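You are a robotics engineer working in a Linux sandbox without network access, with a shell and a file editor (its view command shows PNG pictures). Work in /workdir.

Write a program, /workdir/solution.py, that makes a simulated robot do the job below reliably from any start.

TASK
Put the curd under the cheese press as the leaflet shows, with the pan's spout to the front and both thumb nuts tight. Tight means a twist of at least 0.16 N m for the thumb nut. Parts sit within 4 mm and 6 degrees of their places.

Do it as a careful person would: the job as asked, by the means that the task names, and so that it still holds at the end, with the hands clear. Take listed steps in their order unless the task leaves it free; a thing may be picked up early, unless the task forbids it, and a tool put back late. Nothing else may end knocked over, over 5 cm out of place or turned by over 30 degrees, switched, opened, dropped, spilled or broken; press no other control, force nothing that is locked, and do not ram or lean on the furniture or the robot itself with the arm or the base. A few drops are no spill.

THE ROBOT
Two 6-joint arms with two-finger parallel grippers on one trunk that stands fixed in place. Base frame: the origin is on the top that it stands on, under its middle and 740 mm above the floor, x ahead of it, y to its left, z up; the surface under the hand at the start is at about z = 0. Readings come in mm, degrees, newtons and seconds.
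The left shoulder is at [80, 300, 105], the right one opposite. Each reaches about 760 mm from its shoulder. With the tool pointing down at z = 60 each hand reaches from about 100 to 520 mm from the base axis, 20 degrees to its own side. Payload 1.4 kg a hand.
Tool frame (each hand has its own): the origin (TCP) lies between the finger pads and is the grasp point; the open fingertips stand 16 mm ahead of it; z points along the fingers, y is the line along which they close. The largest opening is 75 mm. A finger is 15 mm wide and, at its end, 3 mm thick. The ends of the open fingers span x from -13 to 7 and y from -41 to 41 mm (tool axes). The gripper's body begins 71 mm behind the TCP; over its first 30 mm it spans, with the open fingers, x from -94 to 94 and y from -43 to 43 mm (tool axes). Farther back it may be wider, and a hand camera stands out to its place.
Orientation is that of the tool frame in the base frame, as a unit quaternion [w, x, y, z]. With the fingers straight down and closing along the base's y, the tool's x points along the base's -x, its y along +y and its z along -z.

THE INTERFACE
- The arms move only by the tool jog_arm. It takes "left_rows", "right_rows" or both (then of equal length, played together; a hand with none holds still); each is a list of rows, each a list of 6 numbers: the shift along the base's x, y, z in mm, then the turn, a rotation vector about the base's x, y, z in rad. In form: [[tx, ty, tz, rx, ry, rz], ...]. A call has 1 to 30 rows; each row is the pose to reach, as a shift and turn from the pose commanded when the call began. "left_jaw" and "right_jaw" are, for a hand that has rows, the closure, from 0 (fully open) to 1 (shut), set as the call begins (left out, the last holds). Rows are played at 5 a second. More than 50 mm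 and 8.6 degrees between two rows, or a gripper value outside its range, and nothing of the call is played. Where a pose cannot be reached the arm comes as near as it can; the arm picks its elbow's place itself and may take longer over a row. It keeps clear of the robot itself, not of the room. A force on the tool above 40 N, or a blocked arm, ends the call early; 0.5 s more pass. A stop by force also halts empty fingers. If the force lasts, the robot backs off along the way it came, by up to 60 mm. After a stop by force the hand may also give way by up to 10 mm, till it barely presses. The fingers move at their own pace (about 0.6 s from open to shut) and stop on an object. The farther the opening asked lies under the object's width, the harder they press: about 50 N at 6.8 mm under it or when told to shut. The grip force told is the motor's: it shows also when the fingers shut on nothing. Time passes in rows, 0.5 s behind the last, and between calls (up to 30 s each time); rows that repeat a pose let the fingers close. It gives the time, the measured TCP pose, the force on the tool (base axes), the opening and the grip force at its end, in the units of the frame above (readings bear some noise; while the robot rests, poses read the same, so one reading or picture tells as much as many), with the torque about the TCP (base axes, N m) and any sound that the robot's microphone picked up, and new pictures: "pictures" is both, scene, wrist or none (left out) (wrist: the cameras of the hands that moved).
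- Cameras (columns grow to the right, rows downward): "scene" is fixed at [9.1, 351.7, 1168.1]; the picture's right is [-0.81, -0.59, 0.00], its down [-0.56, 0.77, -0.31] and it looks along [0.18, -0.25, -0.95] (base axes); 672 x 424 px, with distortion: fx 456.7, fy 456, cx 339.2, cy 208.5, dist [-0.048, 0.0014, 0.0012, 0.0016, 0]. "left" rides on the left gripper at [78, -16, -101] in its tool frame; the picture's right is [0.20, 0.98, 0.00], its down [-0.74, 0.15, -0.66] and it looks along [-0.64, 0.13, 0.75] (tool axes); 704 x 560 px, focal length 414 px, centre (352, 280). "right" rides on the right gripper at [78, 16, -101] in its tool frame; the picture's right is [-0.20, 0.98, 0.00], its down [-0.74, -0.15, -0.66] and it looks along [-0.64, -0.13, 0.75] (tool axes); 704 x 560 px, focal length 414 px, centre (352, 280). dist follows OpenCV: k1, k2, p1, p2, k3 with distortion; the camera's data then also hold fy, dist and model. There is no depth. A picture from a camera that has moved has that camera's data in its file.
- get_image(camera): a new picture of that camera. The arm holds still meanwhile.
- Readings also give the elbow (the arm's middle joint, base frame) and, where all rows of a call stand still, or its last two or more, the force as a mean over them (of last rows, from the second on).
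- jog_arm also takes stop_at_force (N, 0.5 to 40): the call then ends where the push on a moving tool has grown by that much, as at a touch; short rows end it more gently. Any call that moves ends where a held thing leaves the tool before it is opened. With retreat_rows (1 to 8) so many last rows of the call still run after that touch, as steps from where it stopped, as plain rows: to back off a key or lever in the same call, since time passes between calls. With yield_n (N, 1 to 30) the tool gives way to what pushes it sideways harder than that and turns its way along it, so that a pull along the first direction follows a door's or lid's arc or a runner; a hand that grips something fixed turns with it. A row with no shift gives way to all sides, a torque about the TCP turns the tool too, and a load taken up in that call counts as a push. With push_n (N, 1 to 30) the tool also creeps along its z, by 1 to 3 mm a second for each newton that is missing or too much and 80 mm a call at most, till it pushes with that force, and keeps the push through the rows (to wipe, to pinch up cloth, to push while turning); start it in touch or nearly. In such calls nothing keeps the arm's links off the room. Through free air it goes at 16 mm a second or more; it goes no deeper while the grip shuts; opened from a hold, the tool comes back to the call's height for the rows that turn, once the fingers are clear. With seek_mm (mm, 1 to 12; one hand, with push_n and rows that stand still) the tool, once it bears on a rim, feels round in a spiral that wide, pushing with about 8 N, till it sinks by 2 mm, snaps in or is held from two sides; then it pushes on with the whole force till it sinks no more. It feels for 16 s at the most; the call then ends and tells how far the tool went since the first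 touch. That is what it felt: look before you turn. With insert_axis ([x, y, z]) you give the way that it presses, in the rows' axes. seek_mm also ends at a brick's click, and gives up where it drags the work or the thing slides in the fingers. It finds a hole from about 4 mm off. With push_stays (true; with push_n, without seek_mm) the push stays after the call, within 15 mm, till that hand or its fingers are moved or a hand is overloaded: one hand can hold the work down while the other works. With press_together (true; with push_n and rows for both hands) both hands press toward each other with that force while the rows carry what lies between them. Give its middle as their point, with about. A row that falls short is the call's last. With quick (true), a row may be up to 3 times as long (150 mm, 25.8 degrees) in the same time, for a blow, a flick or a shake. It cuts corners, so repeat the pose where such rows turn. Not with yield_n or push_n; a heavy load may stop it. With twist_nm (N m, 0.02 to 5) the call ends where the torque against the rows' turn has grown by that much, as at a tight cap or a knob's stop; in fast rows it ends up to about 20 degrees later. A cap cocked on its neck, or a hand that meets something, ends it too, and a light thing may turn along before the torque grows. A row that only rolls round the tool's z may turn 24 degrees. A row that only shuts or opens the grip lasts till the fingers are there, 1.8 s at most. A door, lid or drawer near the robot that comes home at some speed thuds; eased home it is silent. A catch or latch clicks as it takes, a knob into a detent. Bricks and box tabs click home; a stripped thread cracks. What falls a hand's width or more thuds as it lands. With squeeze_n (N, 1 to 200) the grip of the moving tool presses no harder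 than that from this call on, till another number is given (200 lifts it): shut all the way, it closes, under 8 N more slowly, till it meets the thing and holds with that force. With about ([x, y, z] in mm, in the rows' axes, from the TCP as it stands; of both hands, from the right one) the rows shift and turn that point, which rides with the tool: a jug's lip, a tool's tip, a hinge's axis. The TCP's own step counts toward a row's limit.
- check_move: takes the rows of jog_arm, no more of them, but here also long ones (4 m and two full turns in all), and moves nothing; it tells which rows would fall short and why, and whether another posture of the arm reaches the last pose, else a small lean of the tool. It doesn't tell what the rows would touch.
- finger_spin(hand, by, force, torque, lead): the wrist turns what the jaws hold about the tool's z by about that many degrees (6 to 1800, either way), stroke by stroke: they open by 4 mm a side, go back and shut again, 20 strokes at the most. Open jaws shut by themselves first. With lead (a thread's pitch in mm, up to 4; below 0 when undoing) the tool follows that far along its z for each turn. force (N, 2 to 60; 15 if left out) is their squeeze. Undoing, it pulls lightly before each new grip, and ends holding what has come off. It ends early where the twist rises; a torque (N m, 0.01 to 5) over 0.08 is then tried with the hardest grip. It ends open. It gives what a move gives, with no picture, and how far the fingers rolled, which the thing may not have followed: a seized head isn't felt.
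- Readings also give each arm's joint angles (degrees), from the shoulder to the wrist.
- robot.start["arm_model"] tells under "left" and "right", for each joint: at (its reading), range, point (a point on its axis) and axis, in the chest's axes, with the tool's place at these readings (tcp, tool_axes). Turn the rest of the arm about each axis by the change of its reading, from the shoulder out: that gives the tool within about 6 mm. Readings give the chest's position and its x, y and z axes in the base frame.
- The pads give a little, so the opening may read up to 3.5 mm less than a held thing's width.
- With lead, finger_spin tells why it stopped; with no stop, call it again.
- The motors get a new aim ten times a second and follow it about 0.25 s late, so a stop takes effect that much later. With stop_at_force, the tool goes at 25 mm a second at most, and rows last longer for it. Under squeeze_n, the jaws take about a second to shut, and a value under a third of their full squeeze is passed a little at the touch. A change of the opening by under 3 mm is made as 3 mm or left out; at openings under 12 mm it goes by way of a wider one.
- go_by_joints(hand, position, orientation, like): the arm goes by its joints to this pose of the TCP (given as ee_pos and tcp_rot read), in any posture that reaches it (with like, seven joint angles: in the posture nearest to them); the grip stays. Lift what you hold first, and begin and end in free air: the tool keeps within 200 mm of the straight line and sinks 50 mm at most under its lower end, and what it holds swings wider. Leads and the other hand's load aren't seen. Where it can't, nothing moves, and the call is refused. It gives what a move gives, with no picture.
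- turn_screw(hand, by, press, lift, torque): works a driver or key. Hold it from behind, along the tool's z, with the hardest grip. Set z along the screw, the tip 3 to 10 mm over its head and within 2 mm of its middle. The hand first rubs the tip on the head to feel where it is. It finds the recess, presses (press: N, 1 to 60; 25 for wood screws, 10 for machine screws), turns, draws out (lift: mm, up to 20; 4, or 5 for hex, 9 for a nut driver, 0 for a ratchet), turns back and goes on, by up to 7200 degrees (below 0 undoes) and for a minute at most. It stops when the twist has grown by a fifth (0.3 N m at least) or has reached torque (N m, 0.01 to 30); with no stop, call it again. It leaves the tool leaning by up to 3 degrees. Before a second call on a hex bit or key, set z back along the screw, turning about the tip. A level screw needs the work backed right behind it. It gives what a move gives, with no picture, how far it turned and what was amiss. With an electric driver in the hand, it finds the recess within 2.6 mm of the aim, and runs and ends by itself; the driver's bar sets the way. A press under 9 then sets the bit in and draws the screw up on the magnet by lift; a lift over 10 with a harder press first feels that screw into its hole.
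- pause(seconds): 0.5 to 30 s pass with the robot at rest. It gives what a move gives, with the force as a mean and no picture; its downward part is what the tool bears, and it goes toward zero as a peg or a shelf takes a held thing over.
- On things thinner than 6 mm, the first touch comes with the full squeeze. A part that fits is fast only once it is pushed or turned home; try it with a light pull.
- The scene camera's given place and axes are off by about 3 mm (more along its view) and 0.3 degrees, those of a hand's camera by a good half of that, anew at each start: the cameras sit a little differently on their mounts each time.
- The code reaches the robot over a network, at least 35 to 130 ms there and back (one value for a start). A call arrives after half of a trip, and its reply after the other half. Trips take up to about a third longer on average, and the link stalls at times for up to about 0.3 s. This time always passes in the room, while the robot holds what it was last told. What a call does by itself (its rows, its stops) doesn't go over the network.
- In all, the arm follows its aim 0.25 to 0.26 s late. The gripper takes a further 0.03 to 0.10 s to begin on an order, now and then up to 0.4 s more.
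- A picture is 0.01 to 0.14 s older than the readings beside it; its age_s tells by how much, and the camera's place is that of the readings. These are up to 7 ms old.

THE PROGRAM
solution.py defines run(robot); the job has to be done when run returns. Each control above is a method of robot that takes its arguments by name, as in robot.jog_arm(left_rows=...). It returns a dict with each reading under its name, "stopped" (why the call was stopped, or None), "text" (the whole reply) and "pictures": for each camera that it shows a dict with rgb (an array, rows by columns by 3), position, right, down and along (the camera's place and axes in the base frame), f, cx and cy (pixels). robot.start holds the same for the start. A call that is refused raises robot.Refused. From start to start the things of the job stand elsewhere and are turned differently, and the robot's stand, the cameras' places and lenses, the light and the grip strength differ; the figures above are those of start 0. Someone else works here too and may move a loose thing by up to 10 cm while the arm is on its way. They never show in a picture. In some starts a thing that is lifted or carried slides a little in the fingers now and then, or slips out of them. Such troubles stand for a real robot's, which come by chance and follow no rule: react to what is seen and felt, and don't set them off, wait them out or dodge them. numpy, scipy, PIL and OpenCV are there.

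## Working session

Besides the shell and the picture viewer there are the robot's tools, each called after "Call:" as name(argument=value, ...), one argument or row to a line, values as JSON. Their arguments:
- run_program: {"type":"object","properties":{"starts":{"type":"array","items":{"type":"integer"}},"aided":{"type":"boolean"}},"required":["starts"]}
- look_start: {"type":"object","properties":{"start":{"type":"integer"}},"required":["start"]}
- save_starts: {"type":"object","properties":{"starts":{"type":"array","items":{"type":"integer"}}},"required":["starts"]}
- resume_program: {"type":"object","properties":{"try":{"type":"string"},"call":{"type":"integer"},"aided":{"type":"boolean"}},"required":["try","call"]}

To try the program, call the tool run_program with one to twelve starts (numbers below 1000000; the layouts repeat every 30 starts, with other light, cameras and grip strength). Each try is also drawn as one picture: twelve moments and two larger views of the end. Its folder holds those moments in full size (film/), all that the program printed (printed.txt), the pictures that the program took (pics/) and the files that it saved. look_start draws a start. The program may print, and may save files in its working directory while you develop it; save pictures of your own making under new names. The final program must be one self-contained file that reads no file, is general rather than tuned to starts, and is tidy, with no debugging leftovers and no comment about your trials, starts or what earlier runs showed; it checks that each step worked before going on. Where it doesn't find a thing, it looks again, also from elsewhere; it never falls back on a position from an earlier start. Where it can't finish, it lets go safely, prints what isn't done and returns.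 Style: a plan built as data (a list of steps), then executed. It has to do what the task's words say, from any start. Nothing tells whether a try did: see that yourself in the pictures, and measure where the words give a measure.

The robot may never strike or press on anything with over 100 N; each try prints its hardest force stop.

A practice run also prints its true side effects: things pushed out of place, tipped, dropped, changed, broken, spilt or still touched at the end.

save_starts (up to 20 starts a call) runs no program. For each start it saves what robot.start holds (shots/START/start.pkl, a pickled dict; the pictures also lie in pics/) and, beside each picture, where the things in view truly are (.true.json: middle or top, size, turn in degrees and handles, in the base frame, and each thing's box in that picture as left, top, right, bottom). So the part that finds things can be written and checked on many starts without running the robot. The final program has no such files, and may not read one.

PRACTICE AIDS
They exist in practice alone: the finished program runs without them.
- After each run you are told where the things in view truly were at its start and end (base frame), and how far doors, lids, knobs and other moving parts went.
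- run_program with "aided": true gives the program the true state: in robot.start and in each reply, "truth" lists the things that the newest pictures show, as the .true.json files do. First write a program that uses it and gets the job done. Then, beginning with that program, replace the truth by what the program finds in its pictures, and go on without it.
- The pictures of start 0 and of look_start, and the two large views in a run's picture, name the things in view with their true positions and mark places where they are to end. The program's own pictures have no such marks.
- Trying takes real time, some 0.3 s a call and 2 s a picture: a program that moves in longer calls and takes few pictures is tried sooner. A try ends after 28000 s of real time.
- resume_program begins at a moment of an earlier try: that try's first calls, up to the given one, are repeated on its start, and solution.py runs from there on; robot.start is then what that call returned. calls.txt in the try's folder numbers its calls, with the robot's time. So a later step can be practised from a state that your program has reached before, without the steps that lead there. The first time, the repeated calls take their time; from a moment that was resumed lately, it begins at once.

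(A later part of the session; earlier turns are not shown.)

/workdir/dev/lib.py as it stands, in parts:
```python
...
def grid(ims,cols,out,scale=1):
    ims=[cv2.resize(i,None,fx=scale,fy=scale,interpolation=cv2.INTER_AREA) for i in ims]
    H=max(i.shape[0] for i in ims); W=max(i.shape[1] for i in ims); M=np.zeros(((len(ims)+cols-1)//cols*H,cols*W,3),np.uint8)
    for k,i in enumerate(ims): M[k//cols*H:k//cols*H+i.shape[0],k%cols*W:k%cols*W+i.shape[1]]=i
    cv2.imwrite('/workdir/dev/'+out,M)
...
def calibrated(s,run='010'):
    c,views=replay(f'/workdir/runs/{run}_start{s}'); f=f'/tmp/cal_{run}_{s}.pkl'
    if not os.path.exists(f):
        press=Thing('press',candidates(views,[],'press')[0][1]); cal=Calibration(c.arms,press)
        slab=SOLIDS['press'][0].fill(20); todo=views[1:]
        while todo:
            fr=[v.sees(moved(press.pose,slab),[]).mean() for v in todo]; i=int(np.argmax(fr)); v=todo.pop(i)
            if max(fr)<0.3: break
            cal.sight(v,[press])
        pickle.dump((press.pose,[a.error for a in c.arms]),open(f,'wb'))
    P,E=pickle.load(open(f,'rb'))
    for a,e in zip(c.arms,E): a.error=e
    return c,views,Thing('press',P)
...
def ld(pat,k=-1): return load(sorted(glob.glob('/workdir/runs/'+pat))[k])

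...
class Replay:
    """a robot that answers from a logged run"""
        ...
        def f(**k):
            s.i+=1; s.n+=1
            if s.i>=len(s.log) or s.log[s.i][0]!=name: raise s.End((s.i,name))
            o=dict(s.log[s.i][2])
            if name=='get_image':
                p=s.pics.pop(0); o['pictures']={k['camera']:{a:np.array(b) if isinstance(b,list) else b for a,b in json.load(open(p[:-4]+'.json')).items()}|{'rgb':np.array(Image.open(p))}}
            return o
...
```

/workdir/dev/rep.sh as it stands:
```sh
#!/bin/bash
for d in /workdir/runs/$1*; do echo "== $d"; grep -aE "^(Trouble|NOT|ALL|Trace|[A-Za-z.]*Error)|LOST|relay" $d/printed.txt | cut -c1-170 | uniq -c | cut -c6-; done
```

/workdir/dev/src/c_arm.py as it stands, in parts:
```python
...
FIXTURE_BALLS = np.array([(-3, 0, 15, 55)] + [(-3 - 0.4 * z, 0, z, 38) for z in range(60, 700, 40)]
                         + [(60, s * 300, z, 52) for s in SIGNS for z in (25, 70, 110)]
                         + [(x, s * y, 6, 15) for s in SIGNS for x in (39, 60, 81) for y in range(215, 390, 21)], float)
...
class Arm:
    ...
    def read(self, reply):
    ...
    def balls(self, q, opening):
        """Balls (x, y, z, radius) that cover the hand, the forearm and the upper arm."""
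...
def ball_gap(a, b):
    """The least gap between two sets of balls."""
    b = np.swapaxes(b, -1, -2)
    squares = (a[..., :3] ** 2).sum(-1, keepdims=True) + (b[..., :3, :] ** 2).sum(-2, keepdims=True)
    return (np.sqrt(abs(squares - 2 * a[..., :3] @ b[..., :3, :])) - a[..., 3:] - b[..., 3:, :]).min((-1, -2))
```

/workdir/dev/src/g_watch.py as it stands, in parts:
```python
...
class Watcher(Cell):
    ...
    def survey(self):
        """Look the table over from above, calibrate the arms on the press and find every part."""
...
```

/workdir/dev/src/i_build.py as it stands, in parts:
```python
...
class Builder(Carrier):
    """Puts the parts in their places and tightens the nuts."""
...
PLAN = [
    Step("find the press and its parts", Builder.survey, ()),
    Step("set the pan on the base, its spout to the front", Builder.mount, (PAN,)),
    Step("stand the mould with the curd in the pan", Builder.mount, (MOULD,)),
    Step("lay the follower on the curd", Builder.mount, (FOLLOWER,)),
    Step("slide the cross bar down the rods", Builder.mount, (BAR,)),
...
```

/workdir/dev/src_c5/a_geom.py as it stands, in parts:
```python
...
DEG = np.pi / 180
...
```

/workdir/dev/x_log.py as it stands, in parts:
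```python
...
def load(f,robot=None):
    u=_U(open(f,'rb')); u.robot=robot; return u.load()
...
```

Call:
run_program(
  starts=[39,40,43,44,45,46,47,48,49,50,51,52],
)

```text
start 39: the program did not end by itself; ended at 85 s after 41 calls; force stops 0; side effects: none; picture: runs/033_start39/film.png
truly, at the start (base frame, mm): whey pan middle [229.0, 145.0, 10.0], turned 16.0 degrees; curd mould middle [324.0, -594.0, 41.0], turned -121.0 degrees; wooden follower middle [449.0, -278.0, 32.0], turned -69.0 degrees; cross bar middle [452.0, 87.0, 10.0], turned -68.0 degrees; coil spring middle [368.0, -264.0, 15.0], turned -73.0 degrees; thumb nut middle [266.0, 334.0, 7.0], turned 73.0 degrees; thumb nut middle [271.0, 267.0, 7.0], turned -80.0 degrees; leaflet middle [636.0, -108.0, 133.0], turned -88.0 degrees
truly, at the end (base frame, mm): whey pan middle [229.0, 145.0, 10.0], turned 16.0 degrees; curd mould middle [324.0, -594.0, 41.0], turned -121.0 degrees; wooden follower middle [449.0, -278.0, 32.0], turned -69.0 degrees; cross bar middle [452.0, 87.0, 10.0], turned -68.0 degrees; coil spring middle [368.0, -264.0, 15.0], turned -73.0 degrees; coil spring middle [200.0, -360.0, 15.0], turned 173.0 degrees; thumb nut middle [266.0, 334.0, 7.0], turned 73.0 degrees; thumb nut middle [271.0, 267.0, 7.0], turned -80.0 degrees
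STEP find the press and its parts 0 0 0 0

start 40: the program did not end by itself; ended at 84 s after 41 calls; force stops 0; side effects: none; picture: runs/033_start40/film.png
truly, at the start (base frame, mm): whey pan middle [164.0, 137.0, 10.0], turned -20.0 degrees; curd mould middle [399.0, -307.0, 41.0], turned -9.0 degrees; wooden follower middle [202.0, -493.0, 32.0], turned -69.0 degrees; cross bar middle [406.0, -17.0, 10.0], turned -73.0 degrees; coil spring middle [397.0, -424.0, 15.0], turned -78.0 degrees; coil spring middle [142.0, -241.0, 15.0], turned -8.0 degrees; thumb nut middle [362.0, 185.0, 7.0], turned 126.0 degrees; thumb nut middle [370.0, 247.0, 7.0], turned 115.0 degrees; leaflet middle [617.0, -126.0, 133.0], turned -92.0 degrees
truly, at the end (base frame, mm): whey pan middle [164.0, 137.0, 10.0], turned -20.0 degrees; curd mould middle [399.0, -307.0, 41.0], turned -9.0 degrees; wooden follower middle [202.0, -493.0, 32.0], turned -69.0 degrees; cross bar middle [406.0, -17.0, 10.0], turned -73.0 degrees; coil spring middle [397.0, -424.0, 15.0], turned -78.0 degrees; coil spring middle [142.0, -241.0, 15.0], turned -8.0 degrees; thumb nut middle [362.0, 185.0, 7.0], turned 126.0 degrees; thumb nut middle [370.0, 247.0, 7.0], turned 115.0 degrees; leaflet middle [617.0, -126.0, 133.0], turned -92.0 degrees
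STEP find the press and its parts 0 0 0 0
   found leaflet 0.7 0.89 [ 617.73 -121.26    1.17   -0.04]
   found mould 0.69 0.79 [ 398.27 -302.44   -0.29   -0.  ]
   found bar 0.82 0.93 [405.8  -12.72  -0.01   0.3 ]
   found follower 0.83 0.73 [ 200.83 -490.55   -0.21   -0.  ]

start 43: the program ran to its end; ended at 1288 s after 1248 calls; force stops 0; side effects: none; picture: runs/033_start43/film.png
truly, at the start (base frame, mm): whey pan middle [261.0, 150.0, 10.0], turned -88.0 degrees; wooden follower middle [347.0, -489.0, 32.0], turned -12.0 degrees; cross bar middle [417.0, 237.0, 10.0], turned 114.0 degrees; coil spring middle [119.0, -49.0, 15.0], turned -13.0 degrees; coil spring middle [95.0, -411.0, 15.0], turned 137.0 degrees; thumb nut middle [226.0, 305.0, 7.0], turned -13.0 degrees; thumb nut middle [297.0, 316.0, 7.0], turned 119.0 degrees; leaflet middle [607.0, -117.0, 133.0], turned -88.0 degrees
truly, at the end (base frame, mm): whey pan middle [231.0, -71.0, 32.0], turned -90.0 degrees; curd mould middle [244.0, -70.0, 67.0], turned 62.0 degrees; wooden follower middle [244.0, -70.0, 113.0], turned 33.0 degrees; cross bar middle [245.0, -71.0, 141.0], turned 90.0 degrees; coil spring middle [245.0, -165.0, 166.0], turned -43.0 degrees; coil spring middle [95.0, -411.0, 15.0], turned 137.0 degrees; thumb nut middle [226.0, 305.0, 7.0], turned -13.0 degrees; thumb nut middle [297.0, 316.0, 7.0], turned 119.0 degrees; leaflet middle [607.0, -117.0, 133.0], turned -88.0 degrees

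start 44: the program did not end by itself; ended at 84 s after 41 calls; force stops 0; side effects: none; picture: runs/033_start44/film.png
truly, at the start (base frame, mm): whey pan middle [235.0, 215.0, 10.0], turned -88.0 degrees; curd mould middle [224.0, -362.0, 41.0], turned 24.0 degrees; wooden follower middle [186.0, -209.0, 32.0], turned -7.0 degrees; cross bar middle [430.0, 224.0, 10.0], turned 90.0 degrees; coil spring middle [410.0, -204.0, 15.0], turned 42.0 degrees; coil spring middle [391.0, -369.0, 15.0], turned 46.0 degrees; thumb nut middle [369.0, 270.0, 7.0], turned 175.0 degrees; leaflet middle [665.0, -40.0, 133.0], turned -91.0 degrees
truly, at the end (base frame, mm): whey pan middle [235.0, 215.0, 10.0], turned -88.0 degrees; curd mould middle [224.0, -362.0, 41.0], turned 24.0 degrees; wooden follower middle [186.0, -209.0, 32.0], turned -7.0 degrees; cross bar middle [430.0, 224.0, 10.0], turned 90.0 degrees; coil spring middle [410.0, -204.0, 15.0], turned 42.0 degrees; coil spring middle [391.0, -369.0, 15.0], turned 46.0 degrees; thumb nut middle [234.0, 385.0, 7.0], turned 65.0 degrees; thumb nut middle [369.0, 270.0, 7.0], turned 175.0 degrees
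STEP find the press and its parts 0 0 0 0

start 45: the program ran to its end; ended at 1713 s after 727 calls; force stops 0; side effects: none; picture: runs/033_start45/film.png
truly, at the start (base frame, mm): whey pan middle [184.0, 118.0, 10.0], turned -96.0 degrees; curd mould middle [162.0, -175.0, 41.0], turned 96.0 degrees; wooden follower middle [413.0, -556.0, 32.0], turned 34.0 degrees; cross bar middle [441.0, -254.0, 10.0], turned -84.0 degrees; coil spring middle [389.0, -369.0, 15.0], turned -2.0 degrees; coil spring middle [212.0, -317.0, 15.0], turned 72.0 degrees; thumb nut middle [254.0, 250.0, 7.0], turned 124.0 degrees; thumb nut middle [442.0, 287.0, 7.0], turned 92.0 degrees; leaflet middle [618.0, -230.0, 133.0], turned -93.0 degrees
truly, at the end (base frame, mm): whey pan middle [281.0, -120.0, 32.0], turned -90.0 degrees; curd mould middle [293.0, -120.0, 67.0], turned 94.0 degrees; wooden follower middle [294.0, -120.0, 113.0], turned 64.0 degrees; cross bar middle [295.0, -119.0, 141.0], turned 90.0 degrees; coil spring middle [295.0, -214.0, 166.0], turned 7.0 degrees; coil spring middle [294.0, -25.0, 166.0], turned 175.0 degrees; thumb nut middle [295.0, -215.0, 189.0], turned 117.0 degrees; thumb nut middle [295.0, -25.0, 189.0], turned 89.0 degrees; leaflet middle [618.0, -230.0, 133.0], turned -93.0 degrees

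start 46: the program did not end by itself; ended at 83 s after 41 calls; force stops 0; side effects: none; picture: runs/033_start46/film.png
truly, at the start (base frame, mm): whey pan middle [252.0, 214.0, 10.0], turned 83.0 degrees; curd mould middle [208.0, -487.0, 41.0], turned 45.0 degrees; wooden follower middle [430.0, -201.0, 32.0], turned -147.0 degrees; cross bar middle [430.0, 248.0, 10.0], turned -86.0 degrees; coil spring middle [166.0, -154.0, 15.0], turned 136.0 degrees; coil spring middle [213.0, -379.0, 15.0], turned 129.0 degrees; thumb nut middle [244.0, 336.0, 7.0], turned 110.0 degrees; thumb nut middle [350.0, 378.0, 7.0], turned 103.0 degrees; leaflet middle [616.0, -43.0, 133.0], turned -89.0 degrees
truly, at the end (base frame, mm): whey pan middle [252.0, 214.0, 10.0], turned 83.0 degrees; curd mould middle [208.0, -487.0, 41.0], turned 45.0 degrees; wooden follower middle [430.0, -201.0, 32.0], turned -147.0 degrees; cross bar middle [430.0, 248.0, 10.0], turned -86.0 degrees; coil spring middle [166.0, -154.0, 15.0], turned 136.0 degrees; coil spring middle [213.0, -379.0, 15.0], turned 129.0 degrees; thumb nut middle [244.0, 336.0, 7.0], turned 110.0 degrees; thumb nut middle [350.0, 378.0, 7.0], turned 103.0 degrees
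STEP find the press and its parts 0 0 0 0

start 47: the program ran to its end; ended at 1371 s after 505 calls; force stops 0; side effects: none; picture: runs/033_start47/film.png
truly, at the start (base frame, mm): whey pan middle [263.0, 310.0, 10.0], turned -63.0 degrees; curd mould middle [494.0, -276.0, 41.0], turned 98.0 degrees; wooden follower middle [94.0, -119.0, 32.0], turned -39.0 degrees; cross bar middle [463.0, 212.0, 10.0], turned -81.0 degrees; coil spring middle [401.0, 38.0, 15.0], turned -68.0 degrees; coil spring middle [295.0, -129.0, 15.0], turned 164.0 degrees; thumb nut middle [212.0, 510.0, 7.0], turned -165.0 degrees; thumb nut middle [405.0, 438.0, 7.0], turned 103.0 degrees; leaflet middle [644.0, 41.0, 133.0], turned -90.0 degrees
truly, at the end (base frame, mm): whey pan middle [281.0, 81.0, 32.0], turned -90.0 degrees; curd mould middle [294.0, 81.0, 67.0], turned 174.0 degrees; wooden follower middle [294.0, 80.0, 113.0], turned -24.0 degrees; cross bar middle [295.0, 80.0, 141.0], turned -90.0 degrees; coil spring middle [294.0, -15.0, 166.0], turned -165.0 degrees; thumb nut middle [295.0, -15.0, 189.0], turned 135.0 degrees; thumb nut middle [295.0, 175.0, 189.0], turned 101.0 degrees

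start 48: the program did not end by itself; ended at 86 s after 41 calls; force stops 0; side effects: none; picture: runs/033_start48/film.png
truly, at the start (base frame, mm): whey pan middle [313.0, 271.0, 10.0], turned -86.0 degrees; curd mould middle [305.0, -219.0, 41.0], turned 139.0 degrees; wooden follower middle [399.0, -378.0, 32.0], turned -3.0 degrees; cross bar middle [584.0, 343.0, 10.0], turned 57.0 degrees; coil spring middle [136.0, -185.0, 15.0], turned 148.0 degrees; coil spring middle [253.0, -340.0, 15.0], turned 172.0 degrees; thumb nut middle [226.0, 425.0, 7.0], turned -132.0 degrees; thumb nut middle [463.0, 437.0, 7.0], turned -126.0 degrees; leaflet middle [623.0, -13.0, 133.0], turned -100.0 degrees
truly, at the end (base frame, mm): whey pan middle [313.0, 271.0, 10.0], turned -86.0 degrees; curd mould middle [305.0, -219.0, 41.0], turned 139.0 degrees; wooden follower middle [399.0, -378.0, 32.0], turned -3.0 degrees; cross bar middle [584.0, 343.0, 10.0], turned 57.0 degrees; coil spring middle [136.0, -185.0, 15.0], turned 148.0 degrees; coil spring middle [253.0, -340.0, 15.0], turned 172.0 degrees; thumb nut middle [226.0, 425.0, 7.0], turned -132.0 degrees; thumb nut middle [463.0, 437.0, 7.0], turned -126.0 degrees
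STEP find the press and its parts 0 0 0 0

start 49: the program ran to its end; ended at 1764 s after 863 calls; force stops 0; side effects: none; picture: runs/033_start49/film.png
truly, at the start (base frame, mm): whey pan middle [279.0, 124.0, 10.0], turned -113.0 degrees; curd mould middle [116.0, -476.0, 41.0], turned 152.0 degrees; wooden follower middle [407.0, -335.0, 32.0], turned -144.0 degrees; cross bar middle [484.0, 89.0, 10.0], turned -95.0 degrees; coil spring middle [419.0, -145.0, 15.0], turned -123.0 degrees; coil spring middle [254.0, -510.0, 15.0], turned 97.0 degrees; thumb nut middle [269.0, 250.0, 7.0], turned 121.0 degrees; thumb nut middle [375.0, 284.0, 7.0], turned 83.0 degrees; leaflet middle [609.0, -264.0, 133.0], turned -93.0 degrees
truly, at the end (base frame, mm): whey pan middle [281.0, -120.0, 32.0], turned -90.0 degrees; curd mould middle [293.0, -120.0, 67.0], turned -69.0 degrees; wooden follower middle [294.0, -120.0, 113.0], turned -163.0 degrees; cross bar middle [295.0, -120.0, 141.0], turned -90.0 degrees; coil spring middle [295.0, -215.0, 166.0], turned 178.0 degrees; coil spring middle [288.0, -200.0, 31.0], turned -70.0 degrees; thumb nut middle [269.0, 250.0, 7.0], turned 121.0 degrees; thumb nut middle [375.0, 284.0, 7.0], turned 83.0 degrees; leaflet middle [609.0, -264.0, 133.0], turned -93.0 degrees

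start 50: the program ran to its end; ended at 1779 s after 687 calls; force stops 0; side effects: none; picture: runs/033_start50/film.png
truly, at the start (base frame, mm): whey pan middle [204.0, 232.0, 10.0], turned -87.0 degrees; curd mould middle [177.0, -226.0, 41.0], turned 1.0 degrees; wooden follower middle [464.0, -389.0, 32.0], turned -140.0 degrees; cross bar middle [425.0, 264.0, 10.0], turned 70.0 degrees; coil spring middle [300.0, -250.0, 15.0], turned 104.0 degrees; coil spring middle [371.0, -215.0, 15.0], turned -16.0 degrees; thumb nut middle [330.0, 317.0, 7.0], turned 86.0 degrees; thumb nut middle [278.0, 416.0, 7.0], turned 86.0 degrees; leaflet middle [661.0, 29.0, 133.0], turned -91.0 degrees
truly, at the end (base frame, mm): whey pan middle [283.0, -20.0, 32.0], turned -90.0 degrees; curd mould middle [295.0, -19.0, 67.0], turned -30.0 degrees; wooden follower middle [295.0, -20.0, 113.0], turned -111.0 degrees; cross bar middle [295.0, -21.0, 141.0], turned -90.0 degrees; coil spring middle [294.0, 74.0, 166.0], turned -149.0 degrees; coil spring middle [295.0, -115.0, 166.0], turned 14.0 degrees; thumb nut middle [295.0, -115.0, 189.0], turned 62.0 degrees; thumb nut middle [295.0, 75.0, 189.0], turned 65.0 degrees

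start 51: the program ran to its end; ended at 1392 s after 526 calls; force stops 0; side effects: none; picture: runs/033_start51/film.png
truly, at the start (base frame, mm): whey pan middle [291.0, 336.0, 10.0], turned -106.0 degrees; curd mould middle [373.0, -258.0, 41.0], turned 18.0 degrees; wooden follower middle [163.0, -100.0, 32.0], turned -15.0 degrees; cross bar middle [247.0, 577.0, 10.0], turned -37.0 degrees; coil spring middle [263.0, -291.0, 15.0], turned -173.0 degrees; coil spring middle [373.0, -94.0, 15.0], turned -89.0 degrees; thumb nut middle [157.0, 459.0, 7.0], turned 99.0 degrees; thumb nut middle [393.0, 455.0, 7.0], turned 20.0 degrees; leaflet middle [597.0, 73.0, 133.0], turned -84.0 degrees
truly, at the end (base frame, mm): whey pan middle [281.0, 79.0, 32.0], turned -90.0 degrees; curd mould middle [293.0, 80.0, 67.0], turned 95.0 degrees; wooden follower middle [294.0, 80.0, 113.0], turned 63.0 degrees; cross bar middle [295.0, 79.0, 141.0], turned 90.0 degrees; coil spring middle [296.0, 175.0, 166.0], turned -162.0 degrees; coil spring middle [294.0, -15.0, 166.0], turned -45.0 degrees; thumb nut middle [295.0, 175.0, 189.0], turned 33.0 degrees; thumb nut middle [295.0, -15.0, 189.0], turned -5.0 degrees

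start 52: the program ran to its end; ended at 1359 s after 508 calls; force stops 0; side effects: none; picture: runs/033_start52/film.png
truly, at the start (base frame, mm): whey pan middle [334.0, 209.0, 10.0], turned 88.0 degrees; curd mould middle [117.0, -48.0, 41.0], turned -86.0 degrees; wooden follower middle [282.0, -316.0, 32.0], turned -114.0 degrees; cross bar middle [477.0, -5.0, 10.0], turned 71.0 degrees; coil spring middle [403.0, -284.0, 15.0], turned 64.0 degrees; coil spring middle [43.0, -148.0, 15.0], turned 159.0 degrees; thumb nut middle [279.0, 367.0, 7.0], turned 71.0 degrees; thumb nut middle [364.0, 322.0, 7.0], turned 60.0 degrees; leaflet middle [654.0, -84.0, 133.0], turned -90.0 degrees
truly, at the end (base frame, mm): whey pan middle [281.0, -20.0, 32.0], turned -90.0 degrees; curd mould middle [293.0, -20.0, 67.0], turned -85.0 degrees; wooden follower middle [294.0, -20.0, 113.0], turned -100.0 degrees; cross bar middle [295.0, -20.0, 141.0], turned 90.0 degrees; coil spring middle [295.0, -115.0, 166.0], turned 127.0 degrees; coil spring middle [294.0, 76.0, 166.0], turned -141.0 degrees; thumb nut middle [295.0, 75.0, 189.0], turned 53.0 degrees; thumb nut middle [295.0, -115.0, 189.0], turned 48.0 degrees
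```

```bash
cd /workdir/dev; ./rep.sh 033; free -m; nproc; tail -c 600 ../runs/033_start40/printed.txt; ls ../runs/033_start40; tail -3 ../runs/033_start40/calls.txt; dmesg 2>/dev/null | tail -5; cat /sys/fs/cgroup/memory.max /sys/fs/cgroup/memory.events /sys/fs/cgroup/memory.peak 2>/dev/null; df -h /workdir | tail -1; du -sh ../runs
```

```text
== /workdir/runs/033_start39
== /workdir/runs/033_start40
== /workdir/runs/033_start43
 1    relay -5.0 0.02 [ 178.77 -469.48    0.      0.96]
 1    relay -5.0 -0.3 [ 179.98 -444.27    0.      2.14]
 1 Trouble while trying to put the left spring on: the right hand does not get down to the spring.
 1    relay -5.0 0.02 [ 180.63 -435.8     0.     -3.02]
 1 Trouble while trying to put the left spring on: there is no way to grip the spring.
 1    relay -5.0 0.05 [ 181.06 -407.33    0.      3.03]
 1    relay -5.0 0.02 [ 203.59 -449.46    0.      2.09]
 1 Trouble while trying to put the left spring on: there is no way to grip the spring.
 1    relay -5.0 0.02 [ 180.17 -417.85    0.      0.99]
 1    relay -5.0 -0.3 [ 185.8  -395.61    0.      0.2 ]
 1 Trouble while trying to put the left spring on: the right hand does not get down to the spring.
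 1    relay -5.0 0.02 [ 184.45 -396.65    0.      0.64]
 1    relay -5.0 -0.3 [ 174.72 -390.14    0.     -1.13]
 1 Trouble while trying to put the left spring on: the right hand does not get down to the spring.
 1    relay -5.0 0.03 [ 191.05 -468.01    0.      0.28]
 1    relay -5.0 -0.3 [ 172.08 -402.35    0.     -2.83]
 1 Trouble while trying to put the left spring on: the right hand does not get down to the spring.
 1 NOT DONE put the left spring on
== /workdir/runs/033_start44
== /workdir/runs/033_start45
 1 Trouble while trying to set the pan on the base, its spout to the front: the pan did not go in.
 1    relay -5.0 0.07 [228.59  86.52   0.    -1.54]
 1 ALL DONE 1712 727 162
== /workdir/runs/033_start46
== /workdir/runs/033_start47
 1 ALL DONE 1371 505 120
== /workdir/runs/033_start48
== /workdir/runs/033_start49
 1    LOST [296.52 121.56  37.12  -0.41] time: 115.0 54
 1 Trouble while trying to set the pan on the base, its spout to the front: the pan has slipped out of the fingers.
 1 Trouble while trying to set the pan on the base, its spout to the front: the pan does not sit in its place.
 1 Trouble while trying to stand the mould with the curd in the pan: the mould is not where it was.
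 1    LOST [ 181.8  -538.13   72.47    0.52] time: 632.3 284
 1 Trouble while trying to stand the mould with the curd in the pan: the mould has slipped out of the fingers.
 1    LOST [ 411.97 -275.05   92.38    0.02] time: 808.5 366
 1 Trouble while trying to lay the follower on the curd: the follower has slipped out of the fingers.
 1 Trouble while trying to put the right spring on: the spring is not where it was.
 1 Trouble while trying to put the right spring on: the spring does not sit in its place.
 6 Trouble while trying to put the left spring on: the spring is not where it was.
 1 NOT DONE put the left spring on
== /workdir/runs/033_start50
 1 Trouble while trying to slide the cross bar down the rods: the bar is stuck above its seat.
 1 Trouble while trying to slide the cross bar down the rods: the bar is not where it was.
 1    LOST [422.48  -2.31 145.13   0.16] time: 706.7 307
 1 Trouble while trying to slide the cross bar down the rods: the bar has slipped out of the fingers.
 1 ALL DONE 1779 687 160
== /workdir/runs/033_start51
 1 ALL DONE 1392 526 127
== /workdir/runs/033_start52
 1 ALL DONE 1359 508 121
               total        used        free      shared  buff/cache   available
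Mem:            3984         341        3678          13         178        3643
Swap:              0           0           0
2
STEP find the press and its parts 0 0 0 0
   found leaflet 0.7 0.89 [ 617.73 -121.26    1.17   -0.04]
   found mould 0.69 0.79 [ 398.27 -302.44   -0.29   -0.  ]
   found bar 0.82 0.93 [405.8  -12.72  -0.01   0.3 ]
   found follower 0.83 0.73 [ 200.83 -490.55   -0.21   -0.  ]
calls.txt
ck0000_step0.pkl
film
film.png
pics
printed.txt
solution.py
39 78.9 s jog_arm
40 84.3 s jog_arm
41 84.4 s get_image
/dev/vda        252G   16G   66G  20% /
15G	../runs
```

```bash
cd /workdir/dev; cat > t62.py <<'E'
import lib; from lib import *
import resource,tracemalloc
lib.debug=lambda *a:None
def rss(): return resource.getrusage(resource.RUSAGE_SELF).ru_maxrss//1024
print('base',rss())
r=Replay(sys.argv[1]); w=Builder(r); print('replay',rss())
for name in ('candidates','search','fit'):
    def wrapf(f,name=name):
        def g(*a,**k):
            b=rss(); t=time.time(); o=f(*a,**k)
            if rss()>b+8: print(name,b,'->',rss(),round(time.time()-t,1))
            return o
        return g
    setattr(lib,name,wrapf(getattr(lib,name)))
t=time.process_time(); w.survey(); print('survey',rss(),time.process_time()-t)
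try:
    for s in PLAN[1:3]: s.action(w,*s.arguments); print(s.text,rss())
except Exception as e: print(repr(e),rss())
E
cd /tmp && PYTHONPATH=/workdir/dev python /workdir/dev/t62.py 033_start47 | grep -av "found\|turns"; rm -f /tmp/ck*.pkl; cd /workdir/runs; rm -rf 00* 01[1-9]* 02[0-5]*; du -sh .
```

```text
13G	.Traceback (most recent call last):
  File "/workdir/dev/t62.py", line 1, in <module>
    import lib; from lib import *
    ^^^^^^^^^^
  File "/workdir/dev/lib.py", line 2, in <module>
    for _f in sorted(glob.glob('/workdir/dev/src/*.py')): exec(compile(open(_f).read(),_f,'exec'))
                                                          ~~~~^^^^^^^^^^^^^^^^^^^^^^^^^^^^^^^^^^^^
  File "/workdir/dev/src/a_geom.py", line 11, in <module>
    import cv2
ModuleNotFoundError: No module named 'cv2'
```

```bash
cd /workdir/runs; awk '/STEP put the right spring/{f=1} /STEP put the left spring on 1/{f=0} f' 033_start49/printed.txt | grep -av "found nut" | cut -c1-170 | head -70; grep -a -B12 -A6 "pan does not sit" 033_start49/printed.txt | cut -c1-170
```

```text
STEP put the right spring on 0 1071 505 168
   pick spring right 0.8 tilt 30 [-4.83  1.29 25.66] [ 344.46 -383.53    0.      0.  ]
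   look 0.42 [-1.86 -1.87  0.   -0.01  0.   -0.  ]
   look 0.31 [-0.02 -0.31  0.04 -0.    0.   -0.  ]
Trouble while trying to put the right spring on: the spring is not where it was.
   found spring 0.6 0.97 [ 420.61 -143.32    0.03    0.  ]
   found spring 0.51 0.64 [ 333.81 -378.6     0.     -0.  ]
STEP put the right spring on 1 1134 541 172
   pick spring right 0.8 tilt 30 [-4.83  1.29 25.66] [ 333.81 -378.6     0.     -0.  ]
   look 0.78 [-5.27 -1.31 -0.16 -0.   -0.01  0.  ]
   look 0.41 [-0.11 -0.82  0.05  0.01 -0.    0.  ]
   look 0.4 [ 0.39  0.17  0.14 -0.01  0.01 -0.  ]
   grip 16.4 [ 0.09  0.43 -0.85 -0.37 -0.1   0.18] [-1.2 -0.1  0.3]
   hold [0.71 0.92] [-0.2  -0.28  2.68  0.12 -0.35  0.  ]
   hold [0.58 0.59] [-0.17 -0.44 -0.33  0.23 -0.34 -0.  ]
   align {'mou': 0.93, 'bar': 0.9, 'fol': 0.79, 'pan': 0.94, 'spr': 0.33, 'pre': 0.89} [ 1.07  1.36  0.74 -0.15  0.07 -0.17] [array([-0.53,  1.49, -0.24]), array([-0.92, 
   align {'mou': 0.93, 'bar': 0.91, 'fol': 0.82, 'pan': 0.94, 'spr': 0.36, 'pre': 0.9} [ 0.41  0.54 -0.22  0.06  0.21  0.32] [array([-0.54,  2.3 , -0.37]), array([-0.83, 
      over [-0.55  0.15  3.25 -0.22 -0.07  0.08] [-0.4 -0.1 -1.2]
      down [ 0.62  0.04  2.22 -0.82 -1.35  0.03] [-1.1  0.2  6.7]
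      wiggled [ 5.6  -3.2   2.09 -1.41 -2.47 -0.18] [-0.3  1.   4.7]
   align {'mou': 0.96, 'bar': 0.91, 'fol': 0.78, 'pan': 0.93, 'spr': 0.3, 'pre': 0.89} [-0.27 -0.5  -0.1   0.01 -0.09 -0.05] [array([-0.49,  2.14, -0.29]), array([-0.79, 
   hold [0.6  0.53] [-0.1  -0.21 -0.22  0.01 -0.01  0.  ]
   align {'mou': 0.97, 'bar': 0.91, 'fol': 0.81, 'pan': 0.93, 'spr': 0.34, 'pre': 0.9} [-0.35 -0.46 -0.22  0.05 -0.04  0.02] [array([-0.58,  2.1 , -0.27]), array([-0.68, 
      over [ 0.46 -0.47  2.57 -0.12 -0.09  0.17] [-0.3 -0.6 -1.3]
      down [ 0.72  0.06  1.74 -0.74 -1.36  0.22] [-0.8 -0.7  3.7]
      wiggled [ 5.82 -3.96  1.18 -1.56 -2.38  0.09] [-0.5  0.2  2.8]
   align {'mou': 0.96, 'bar': 0.91, 'fol': 0.82, 'pan': 0.91, 'spr': 0.35, 'pre': 0.89} [ 0.33 -0.23  0.03  0.04  0.08 -0.08] [array([-0.74,  1.94, -0.3 ]), array([-0.8 ,
      over [-0.01 -0.14  3.03 -0.12  0.28 -0.07] [-0.2  0.8  0.2]
      down [ 0.07 -0.63  1.95 -0.95 -1.55  0.01] [-1.6  0.1  3.4]
      wiggled [ 9.17 -1.34 -3.49 -0.75 -2.46  0.33] [ 1.3  0.6 -0.2]
   align {'mou': 0.93, 'bar': 0.91, 'fol': 0.78, 'pan': 0.93, 'spr': 0.32, 'pre': 0.9} [-0.21  0.67  0.06  0.03 -0.08  0.04] [array([-0.5 ,  2.5 , -0.36]), array([-0.68, 
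   hold [0.52 0.44] [ 0.01  0.03 -0.04  0.   -0.01 -0.  ]
   align {'mou': 0.94, 'bar': 0.91, 'fol': 0.77, 'pan': 0.94, 'spr': 0.38, 'pre': 0.9} [0.95 0.28 0.32 0.06 0.16 0.04] [array([-0.81,  2.65, -0.37]), array([-0.72, -0.31,
   align {'mou': 0.92, 'bar': 0.9, 'fol': 0.8, 'pan': 0.93, 'spr': 0.37, 'pre': 0.89} [ 0.25 -0.03 -0.31  0.01  0.05  0.05] [array([-0.54,  2.62, -0.27]), array([-0.68, -
      over [ 0.13  0.26  3.77  0.18  0.43 -0.15] [-0.5 -0.3  0.7]
      down [ 0.71  0.69  1.88 -0.81 -1.43  0.01] [-1.2 -1.9  5.3]
      wiggled [ 9.9  -2.38 -3.7  -0.95 -2.03  0.21] [ 0.1  0.5 -0.6]
      down [ 9.81 -2.95 24.56 -0.92 -2.04  0.1 ] [1.8 1.4 0.7]
      down [ 9.55 -3.11 14.34 -0.74 -1.73  0.09] [2.3 2.2 0.3]
      down [ 9.72 -3.6  10.48 -1.35 -2.75  0.12] [-0.7  0.3  4.1]
      wiggled [ 9.11 -5.11  5.92 -1.4  -1.76 -0.05] [ 1.2  2.1 -0.5]
      down [ 8.93 -5.06 -0.47 -1.36 -1.91 -0.02] [2.  1.1 0.1]
      play [2.88 8.88]
   sits {'mou': 0.94, 'bar': 0.93, 'fol': 0.75, 'pan': 0.95, 'spr': 0.22, 'pre': 0.91} [11.75  1.31  0.08 -0.2  -0.97 45.04]
   sits {'mou': 0.93, 'bar': 0.99, 'fol': 0.89, 'pan': 0.94, 'spr': 0.49, 'pre': 0.87} [11.02  0.49 10.3   0.25  1.16 45.29]
Trouble while trying to put the right spring on: the spring does not sit in its place.
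   found spring 0.63 0.93 [ 420.58 -143.17    0.      0.  ]
STEP put the right spring on 2 1371 655 193
   pick spring right 0.79 tilt 30 [-1.29 -4.83 25.66] [ 420.58 -143.17    0.      0.  ]
   look 0.95 [-0.86 -2.31 -0.07  0.01 -0.   -0.  ]
   look 0.92 [ 0.01 -0.34 -0.1   0.01  0.01 -0.  ]
   look 0.81 [-0.19 -0.78 -0.34  0.01  0.01 -0.  ]
   grip 16.8 [ 0.32 -0.26 -1.22  0.28 -0.02  0.05] [ 1.3  0.1 -0.2]
   hold [0.62 0.55] [-0.22  0.61  0.63 -0.06 -0.02  0.  ]
   hold [0.75 0.62] [ 0.62  0.01  0.25  0.    0.1  -0.  ]
   align {'mou': 0.83, 'bar': 0.86, 'fol': 0.73, 'pan': 0.85, 'spr': 0.59, 'pre': 0.88} [-1.16  1.45 -0.56 -0.18  0.14 -0.  ] [array([-0.27,  1.57, -0.24]), array([-1.99,
   align {'mou': 0.8, 'bar': 0.86, 'fol': 0.73, 'pan': 0.92, 'spr': 0.6, 'pre': 0.88} [-0.6   0.14 -0.28 -0.15  0.02  0.12] [array([-0.02,  2.13, -0.51]), array([-2.15, -
      over [ 0.05 -0.06  2.95  0.06  0.01  0.07] [-0.5  0.7 -0.2]
      down [-0.7   0.33 -7.54 -0.08  0.07  0.06] [-0.2  0.7  0.1]
      down [-0.26  0.45 12.86 -0.18  0.14 -0.05] [ 0.7 -0.3  0.8]
      down [ 0.09  0.25 -2.58 -0.05  0.08 -0.04] [-0.5 -0.6 -0.1]
      play [4.07 1.78]
   sits {'mou': 0.84, 'bar': 0.85, 'fol': 0.83, 'pan': 0.88, 'spr': 0.77, 'pre': 0.92} [  0.42  -0.36   1.78   0.01  -0.2  -60.03]
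STEP put the left spring on 0 1467 699 199
   pick spring right 0.52 tilt 40 [-4.55  4.55 24.66] [ 307.49 -213.5   160.36    0.79]
   look 0.6 [-3.74 -1.06 -0.05 -0.01  0.01 -0.  ]
   look 0.35 [-0.99 -0.63 -0.03  0.   -0.   -0.  ]
Trouble while trying to put the left spring on: the spring is not where it was.
   grip 2.7 [-0.54  0.89 -0.8   0.18 -0.08 -0.27] [-0.2 -1.  -0.6]
   hold [0.87 0.78] [ 1.08 -0.16 -0.24 -0.06  0.44 -0.05]
   hold [0.83 0.8 ] [-0.03 -0.98  0.73 -0.79 -0.39 -0.42]
   align {'pan': 0.88, 'pre': 0.69} [-1.11  1.38 -0.72  0.94  0.64  0.38] [array([-0.63,  1.08,  0.12]), array([-1.81,  1.43,  0.04])]
   align {'pan': 0.87, 'pre': 0.72} [ 0.78 -0.44  0.02 -0.03 -0.   -0.28] [array([-0.4 ,  0.22, -0.14]), array([-1.69,  1.36,  0.02])]
   align {'pan': 0.88, 'pre': 0.67} [ 0.18 -0.57 -0.32  0.08  0.11  0.12] [array([ 0.46,  0.11, -0.71]), array([-1.74,  1.3 , -0.01])]
      dipped [ 3.43 -2.22  0.4  -2.45 -2.57  0.03] [ 0.7  0.4 -1.9]
      slid [-1.15  0.26  0.54 -3.51 -3.28 -0.52] [-0.1 -3.6  1.1]
      level [ 0.36 -0.31 -4.46  0.38 -0.28 -1.04] [-0.4 -0.1  1.4]
      centred [ 0.36 -0.31  1.54  0.38 -0.28 -1.04] [-0.4  0.8  2.2]
   sits {'pan': 0.87, 'pre': 0.73} [-0.81 -0.5   3.36 -3.02  0.63 -0.68]
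   sits {'pan': 0.84, 'pre': 0.77} [-1.05 -0.25  3.68 -3.26  0.49 -0.59]
Trouble while trying to set the pan on the base, its spout to the front: the pan does not sit in its place.
   found mould 0.82 0.8 [ 119.23 -476.87   -0.44    0.  ]
   found bar 0.81 0.72 [484.9   91.04  -0.17  -0.09]
   found follower 0.92 0.84 [ 410.36 -332.97    0.32    0.  ]
   found nut 0.87 0.74 [270.72 251.98  -0.27   0.  ]
   found nut 0.85 0.75 [376.74 286.14  -0.2    0.  ]
   found spring 0.72 1.0 [ 259.1  -510.23   -0.05   -0.  ]
```

```bash
cd /workdir/dev; mkdir -p /tmp/w && cd /tmp/w && PYTHONPATH=/workdir/dev:$PYTHONPATH python /workdir/dev/t62.py 033_start47 | grep -av "found\|turns\|^   " ; cd /workdir/dev; grep -a "found spring\|LOST\|STEP" ../runs/033_start49/printed.txt | head -24 | cut -c1-100;  python -c "
from lib import *
fs=[f for f in sorted(glob.glob('/workdir/runs/033_start49/dbg*.jpg')) if 505<int(os.path.basename(f)[3:7])<565]; print([os.path.basename(f) for f in fs])
grid([cv2.imread(f)[150:800,350:1050] for f in fs[:8]],4,'v.png',0.6)
"
```

```text
base 101
replay 107
candidates 149 -> 202 2.4
search 202 -> 254 0.3
search 254 -> 296 0.3
search 296 -> 363 0.3
search 363 -> 400 0.3
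search 400 -> 448 0.3
search 448 -> 484 0.3
search 484 -> 532 0.3
search 532 -> 568 0.3
search 568 -> 598 0.3
candidates 598 -> 610 1.1
candidates 610 -> 619 4.3
candidates 624 -> 640 1.0
survey 640 32.302086347
set the pan on the base, its spout to the front 640
stand the mould with the curd in the pan 640
STEP find the press and its parts 0 0 0 0
   found spring 0.7 0.92 [ 258.46 -510.23   -0.09    0.  ]
   found spring 0.6 0.93 [ 420.36 -143.68   -0.11    0.  ]
STEP set the pan on the base, its spout to the front 0 86 41 56
   LOST [296.52 121.56  37.12  -0.41] time: 115.0 54
   found spring 0.7 1.0 [ 257.87 -511.32   -0.     -0.  ]
   found spring 0.66 0.98 [ 420.14 -143.45   -0.03    0.  ]
STEP set the pan on the base, its spout to the front 1 176 87 72
   found spring 0.72 1.0 [ 259.1  -510.23   -0.05   -0.  ]
   found spring 0.65 0.96 [ 420.83 -143.07   -0.01    0.  ]
STEP set the pan on the base, its spout to the front 2 398 175 94
STEP stand the mould with the curd in the pan 0 535 236 106
   found spring 0.71 1.0 [ 258.61 -510.63   -0.04   -0.  ]
   found spring 0.65 1.0 [ 420.48 -143.34   -0.      0.  ]
STEP stand the mould with the curd in the pan 1 596 272 118
   LOST [ 181.8  -538.13   72.47    0.52] time: 632.3 284
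   found spring 0.65 0.98 [ 421.15 -143.46   -0.04    0.  ]
   found spring 0.48 0.46 [ 334.21 -377.92   -0.     -0.  ]
STEP stand the mould with the curd in the pan 2 681 312 131
STEP lay the follower on the curd 0 787 353 138
   LOST [ 411.97 -275.05   92.38    0.02] time: 808.5 366
   found spring 0.63 0.93 [ 420.3  -143.29   -0.01    0.  ]
   found spring 0.46 0.55 [ 344.46 -383.53    0.      0.  ]
STEP lay the follower on the curd 1 864 395 150
['dbg0508confirm.jpg', 'dbg0511confirm.jpg', 'dbg0544confirm.jpg', 'dbg0547confirm.jpg', 'dbg0550confirm.jpg', 'dbg0553hold.jpg', 'dbg0557hold.jpg', 'dbg0562align.jpg']
```

View /workdir/dev/v.png

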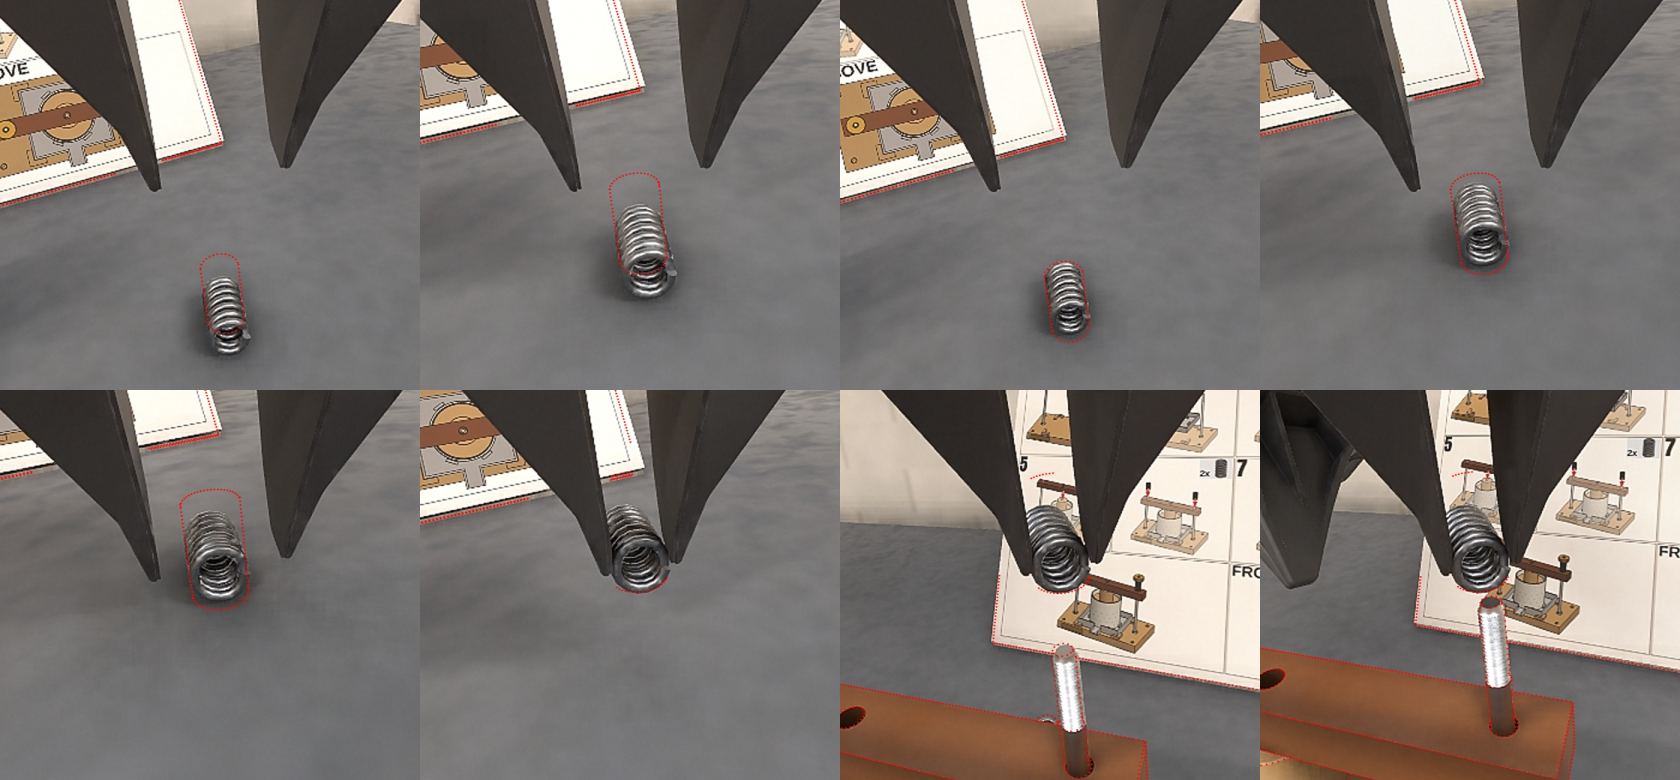

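```bash
cd /workdir/runs; grep -ah "play" 033*/printed.txt | tr '\n' ' '; echo; awk '/STEP put the left spring/{f=1} f' 033_start43/printed.txt | grep -av "found nut" | cut -c1-150 | head -34; cd ../dev; python - <<'E'
from lib import *
log=pickle.load(open('/workdir/runs/033_start43/log.pkl','rb'))
c=ld('033_start43/ck*step6*',0); a=c.arms[1]
last=None
for i,(n,k,o) in enumerate(log):
    if i<c.calls: continue
    if n=='check_move': last=o['text']
    if n=='jog_arm' and 'right_rows' in k and o['right_ee_pos'][2]<110 and log[i-1][0]=='get_image':
        a.read(o); B=a.balls(a.q,a.opening)
        print(i,np.array(k['right_rows'][-1][:3]),o['right_ee_pos'],a.q/DEG,'F',o['right_ft_force'],'fix',round(ball_gap(B[0],FIXTURE_BALLS)),'up',round(ball_gap(B[0],B[3])),last[:60])
E
```

```text
      play [3.62 2.08]       play [1.82 3.7 ]       play [3.93 3.11]       play [2.55 4.52]       play [3.9  1.72]       play [2.88 8.88]       play [4.07 1.78]       play [1.82 3.89]       play [3.89 3.82]       play [1.98 4.22]       play [2.56 3.08]       play [2.45 4.05]       play [4.58 2.2 ] 
STEP put the left spring on 0 584 271 95
   relay -5.0 0.02 [ 178.77 -469.48    0.      0.96]
   pick spring right 0.02 tilt 10 [ 1.68 -0.45 26.85] [  94.36 -410.25   -0.01   -0.  ]
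   look 0.91 [-2.88  2.27  0.01 -0.01  0.   -0.  ]
   relay -5.0 -0.3 [ 179.98 -444.27    0.      2.14]
   pick spring right -0.3 tilt 20 [ 0.89 -3.3  26.4 ] [  91.48 -407.98    0.     -0.  ]
   look 0.68 [ 3.25  0.85 -0.01  0.01  0.01 -0.  ]
   look 0.57 [ 0.62  0.46 -0.08 -0.    0.01 -0.  ]
Trouble while trying to put the left spring on: the right hand does not get down to the spring.
   found spring 0.51 0.88 [  95.06 -410.29    0.01   -0.  ]
STEP put the left spring on 1 730 480 115
   relay -5.0 0.02 [ 180.63 -435.8     0.     -3.02]
   pick spring right 0.02 tilt 10 [ 1.68 -0.45 26.85] [  95.06 -410.29    0.01   -0.  ]
   look 0.91 [-3.68  1.96  0.01 -0.01  0.   -0.  ]
Trouble while trying to put the left spring on: there is no way to grip the spring.
   found spring 0.52 0.9 [  95.14 -410.78    0.01   -0.  ]
STEP put the left spring on 2 838 602 133
   relay -5.0 0.05 [ 181.06 -407.33    0.      3.03]
   pick spring right 0.05 tilt 0 [ 0.  0. 27.] [  95.14 -410.78    0.01   -0.  ]
   look 0.8 [ 1.4   2.41  0.01 -0.01 -0.   -0.  ]
   relay -5.0 0.02 [ 203.59 -449.46    0.      2.09]
   pick spring right 0.02 tilt 10 [ 1.68 -0.45 26.85] [  96.53 -408.37    0.01   -0.  ]
   look 0.96 [-5.22  0.25  0.03 -0.    0.   -0.  ]
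Trouble while trying to put the left spring on: there is no way to grip the spring.
   found spring 0.52 0.9 [  95.   -410.59    0.     -0.  ]
STEP put the left spring on 3 976 793 158
   relay -5.0 0.02 [ 180.17 -417.85    0.      0.99]
   pick spring right 0.02 tilt 10 [ 1.68 -0.45 26.85] [  95.   -410.59    0.     -0.  ]
   look 0.96 [-2.99  2.41  0.02 -0.01  0.01 -0.  ]
   relay -5.0 -0.3 [ 185.8  -395.61    0.      0.2 ]
   pick spring right -0.3 tilt 20 [ 0.89 -3.3  26.4 ] [  92.01 -408.18    0.02   -0.  ]
   look 0.61 [ 3.45  0.07 -0.02 -0.01  0.   -0.  ]
   look 0.71 [ 0.7   0.81 -0.11 -0.01  0.01 -0.  ]
Trouble while trying to put the left spring on: the right hand does not get down to the spring.
448 [ -2.94  11.75 -33.22] [194.9, -407.4, 75.3] [-59.2  -10.33 128.45  66.85  77.53  35.56] F [-0.7, -0.6, 0.4] fix 82 up 83 every row is in reach
922 [ -2.86  12.1  -33.26] [201.9, -407.4, 79.7] [-58.69 -11.4  128.28  66.49  76.48  38.34] F [-0.6, 0.8, -0.1] fix 84 up 86 every row is in reach
1082 [ -3.2   12.12 -33.22] [221.7, -401.0, 93.6] [-54.98 -13.6  126.97  66.67  74.55  45.33] F [-0.2, 0.2, -0.2] fix 92 up 94 every row is in reach
1243 [ -3.14  11.95 -33.24] [227.0, -397.1, 98.9] [-54.17 -15.41 127.32  66.39  73.43  47.56] F [-0.3, -1.9, 0.6] fix 92 up 95 every row is in reach
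```

```bash
cd /workdir/dev; cat > t63.py <<'E'
from lib import *
log=pickle.load(open(f'/workdir/runs/{sys.argv[1]}/log.pkl','rb'))
for i in range(int(sys.argv[2]),int(sys.argv[3])):
    n,k,o=log[i]
    if n=='check_move':
        if log[i+1][0]!='check_move': print(i,o['text'][:150])
    elif n=='jog_arm':
        key=[a for a in k if 'rows' in a][0]; h=key[:-5]; r=np.array(k[key]); print(i,h[0],len(r),r[-1],o[h+'_ee_pos'],np.delete(o[h+'_joint angles'],2),o[h+'_ft_force'],o['stopped'] or '',o[h+'_opening'])
    else: print(i,n)
E
python t63.py 033_start43 271 453 | cut -c1-210; python - <<'E'
from lib import *
log=pickle.load(open(f'/workdir/runs/033_start43/log.pkl','rb'))
print(log[446][2]['text'][:600])
E
```

```text
271 r 21 [  56.4  -103.92   76.16    0.76    0.25   -1.18] [322.1, -323.8, 356.4] [-34.8 -20.   84.7  84.1  55.5  99.8] [0.0, -1.1, -1.0]  34.1
337 every row is in reach
338 r 16 [ -84.39  -47.93 -152.74   -0.61    0.29    0.78] [238.0, -371.4, 205.4] [-41.5 -17.7 102.7  85.3  75.5  32.4] [0.6, 0.5, 0.5]  34.1
339 r 16 [-120.33  -41.09  -74.25   -0.06    0.35    0.98] [118.3, -412.9, 131.2] [-47.3 -15.7 119.4  86.1  94.2 -29.2] [-0.4, -0.1, 0.2]  34.1
340 get_image
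341 right hand would fall short: row 15, 16, 17, 18 (row 15: the arm would meet the robot's body; short by 9.0 mm and 0.0 degrees; no clear posture reache
342 r 27 [203.83  89.13 224.85   0.67  -0.32  -1.84] [320.0, -323.2, 352.8] [-35.4 -20.2  85.7  84.4  54.7  99.1] [-0.3, -1.5, -0.1]  34.1
442 every row is in reach
443 r 15 [-210.49 -121.04 -225.77   -0.19    0.51    0.88] [203.4, -438.2, 170.5] [-61.4  -5.3 102.3  87.9  77.6  33.5] [-1.5, 0.4, -1.6]  34.1
444 get_image
445 every row is in reach
446 r 8 [ -3.32  21.55 -61.44   0.     0.    -0.  ] [198.1, -419.6, 109.0] [-60.2  -9.  119.5  74.6  77.5  34.5] [-0.6, -0.1, 0.0]  34.1
447 get_image
448 r 6 [ -2.94  11.75 -33.22   0.     0.     0.  ] [194.9, -407.4, 75.3] [-59.3 -10.3 128.4  66.9  77.5  35.5] [-0.7, -0.6, 0.4]  34.1
449 r 5 [-12.    -2.48 -12.     0.03   0.03   0.03] [184.3, -409.4, 64.6] [-61.1  -7.7 129.3  66.3  78.4  32. ] [-0.2, -0.6, 0.9]  34.1
450 r 2 [ 0.   -1.18  0.   -0.   -0.    0.  ] [184.5, -410.1, 63.7] [-61.3  -7.4 129.3  66.1  78.4  31.9] [0.8, 0.5, 0.0]  34.1
451 r 4 [ 0.  0.  0. -0. -0. -0.] [184.5, -410.1, 63.7] [-61.3  -7.4 129.3  66.1  78.4  31.9] [0.0, 0.5, 0.6]  34.1
452 r 13 [100.14 -27.25 138.14  -0.18  -0.14  -0.33] [283.7, -438.8, 200.9] [-47.5  -8.5  97.7  79.   78.9  64.8] [-3.1, 1.0, -1.1]  34.1
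time: 672.6
left_ee_pos: [323.3, 323.3, 351.9]
left_tcp_rot: [-0.058, 0.817, -0.429, 0.381]
left_ft_force: [-0.1, -0.1, 0.2]
left_wrist_torque: [0.0, -0.01, 0.01]
left_opening: 0.0
left_grip_force: 39.3
left_joint angles: [-34.7, -20.3, 0.0, 86.3, 83.1, 55.0, 99.8]
left_elbow: [1.1, 259.0, 353.0]
right_ee_pos: [198.1, -419.6, 109.0]
right_tcp_rot: [-0.02, 0.733, 0.67, 0.116]
right_ft_force: [-0.6, -0.1, 0.0]
right_wrist_torque: [0.01, 0.01, -0.02]
right_opening: 34.1
right_grip_force: 0.1
right_joint angles: [-60.2, -9.0, 0.0, 119.5, 74.6, 77.5, 34.5]
right_elbow: [48.9, -282.1, 366.0]
right j
```

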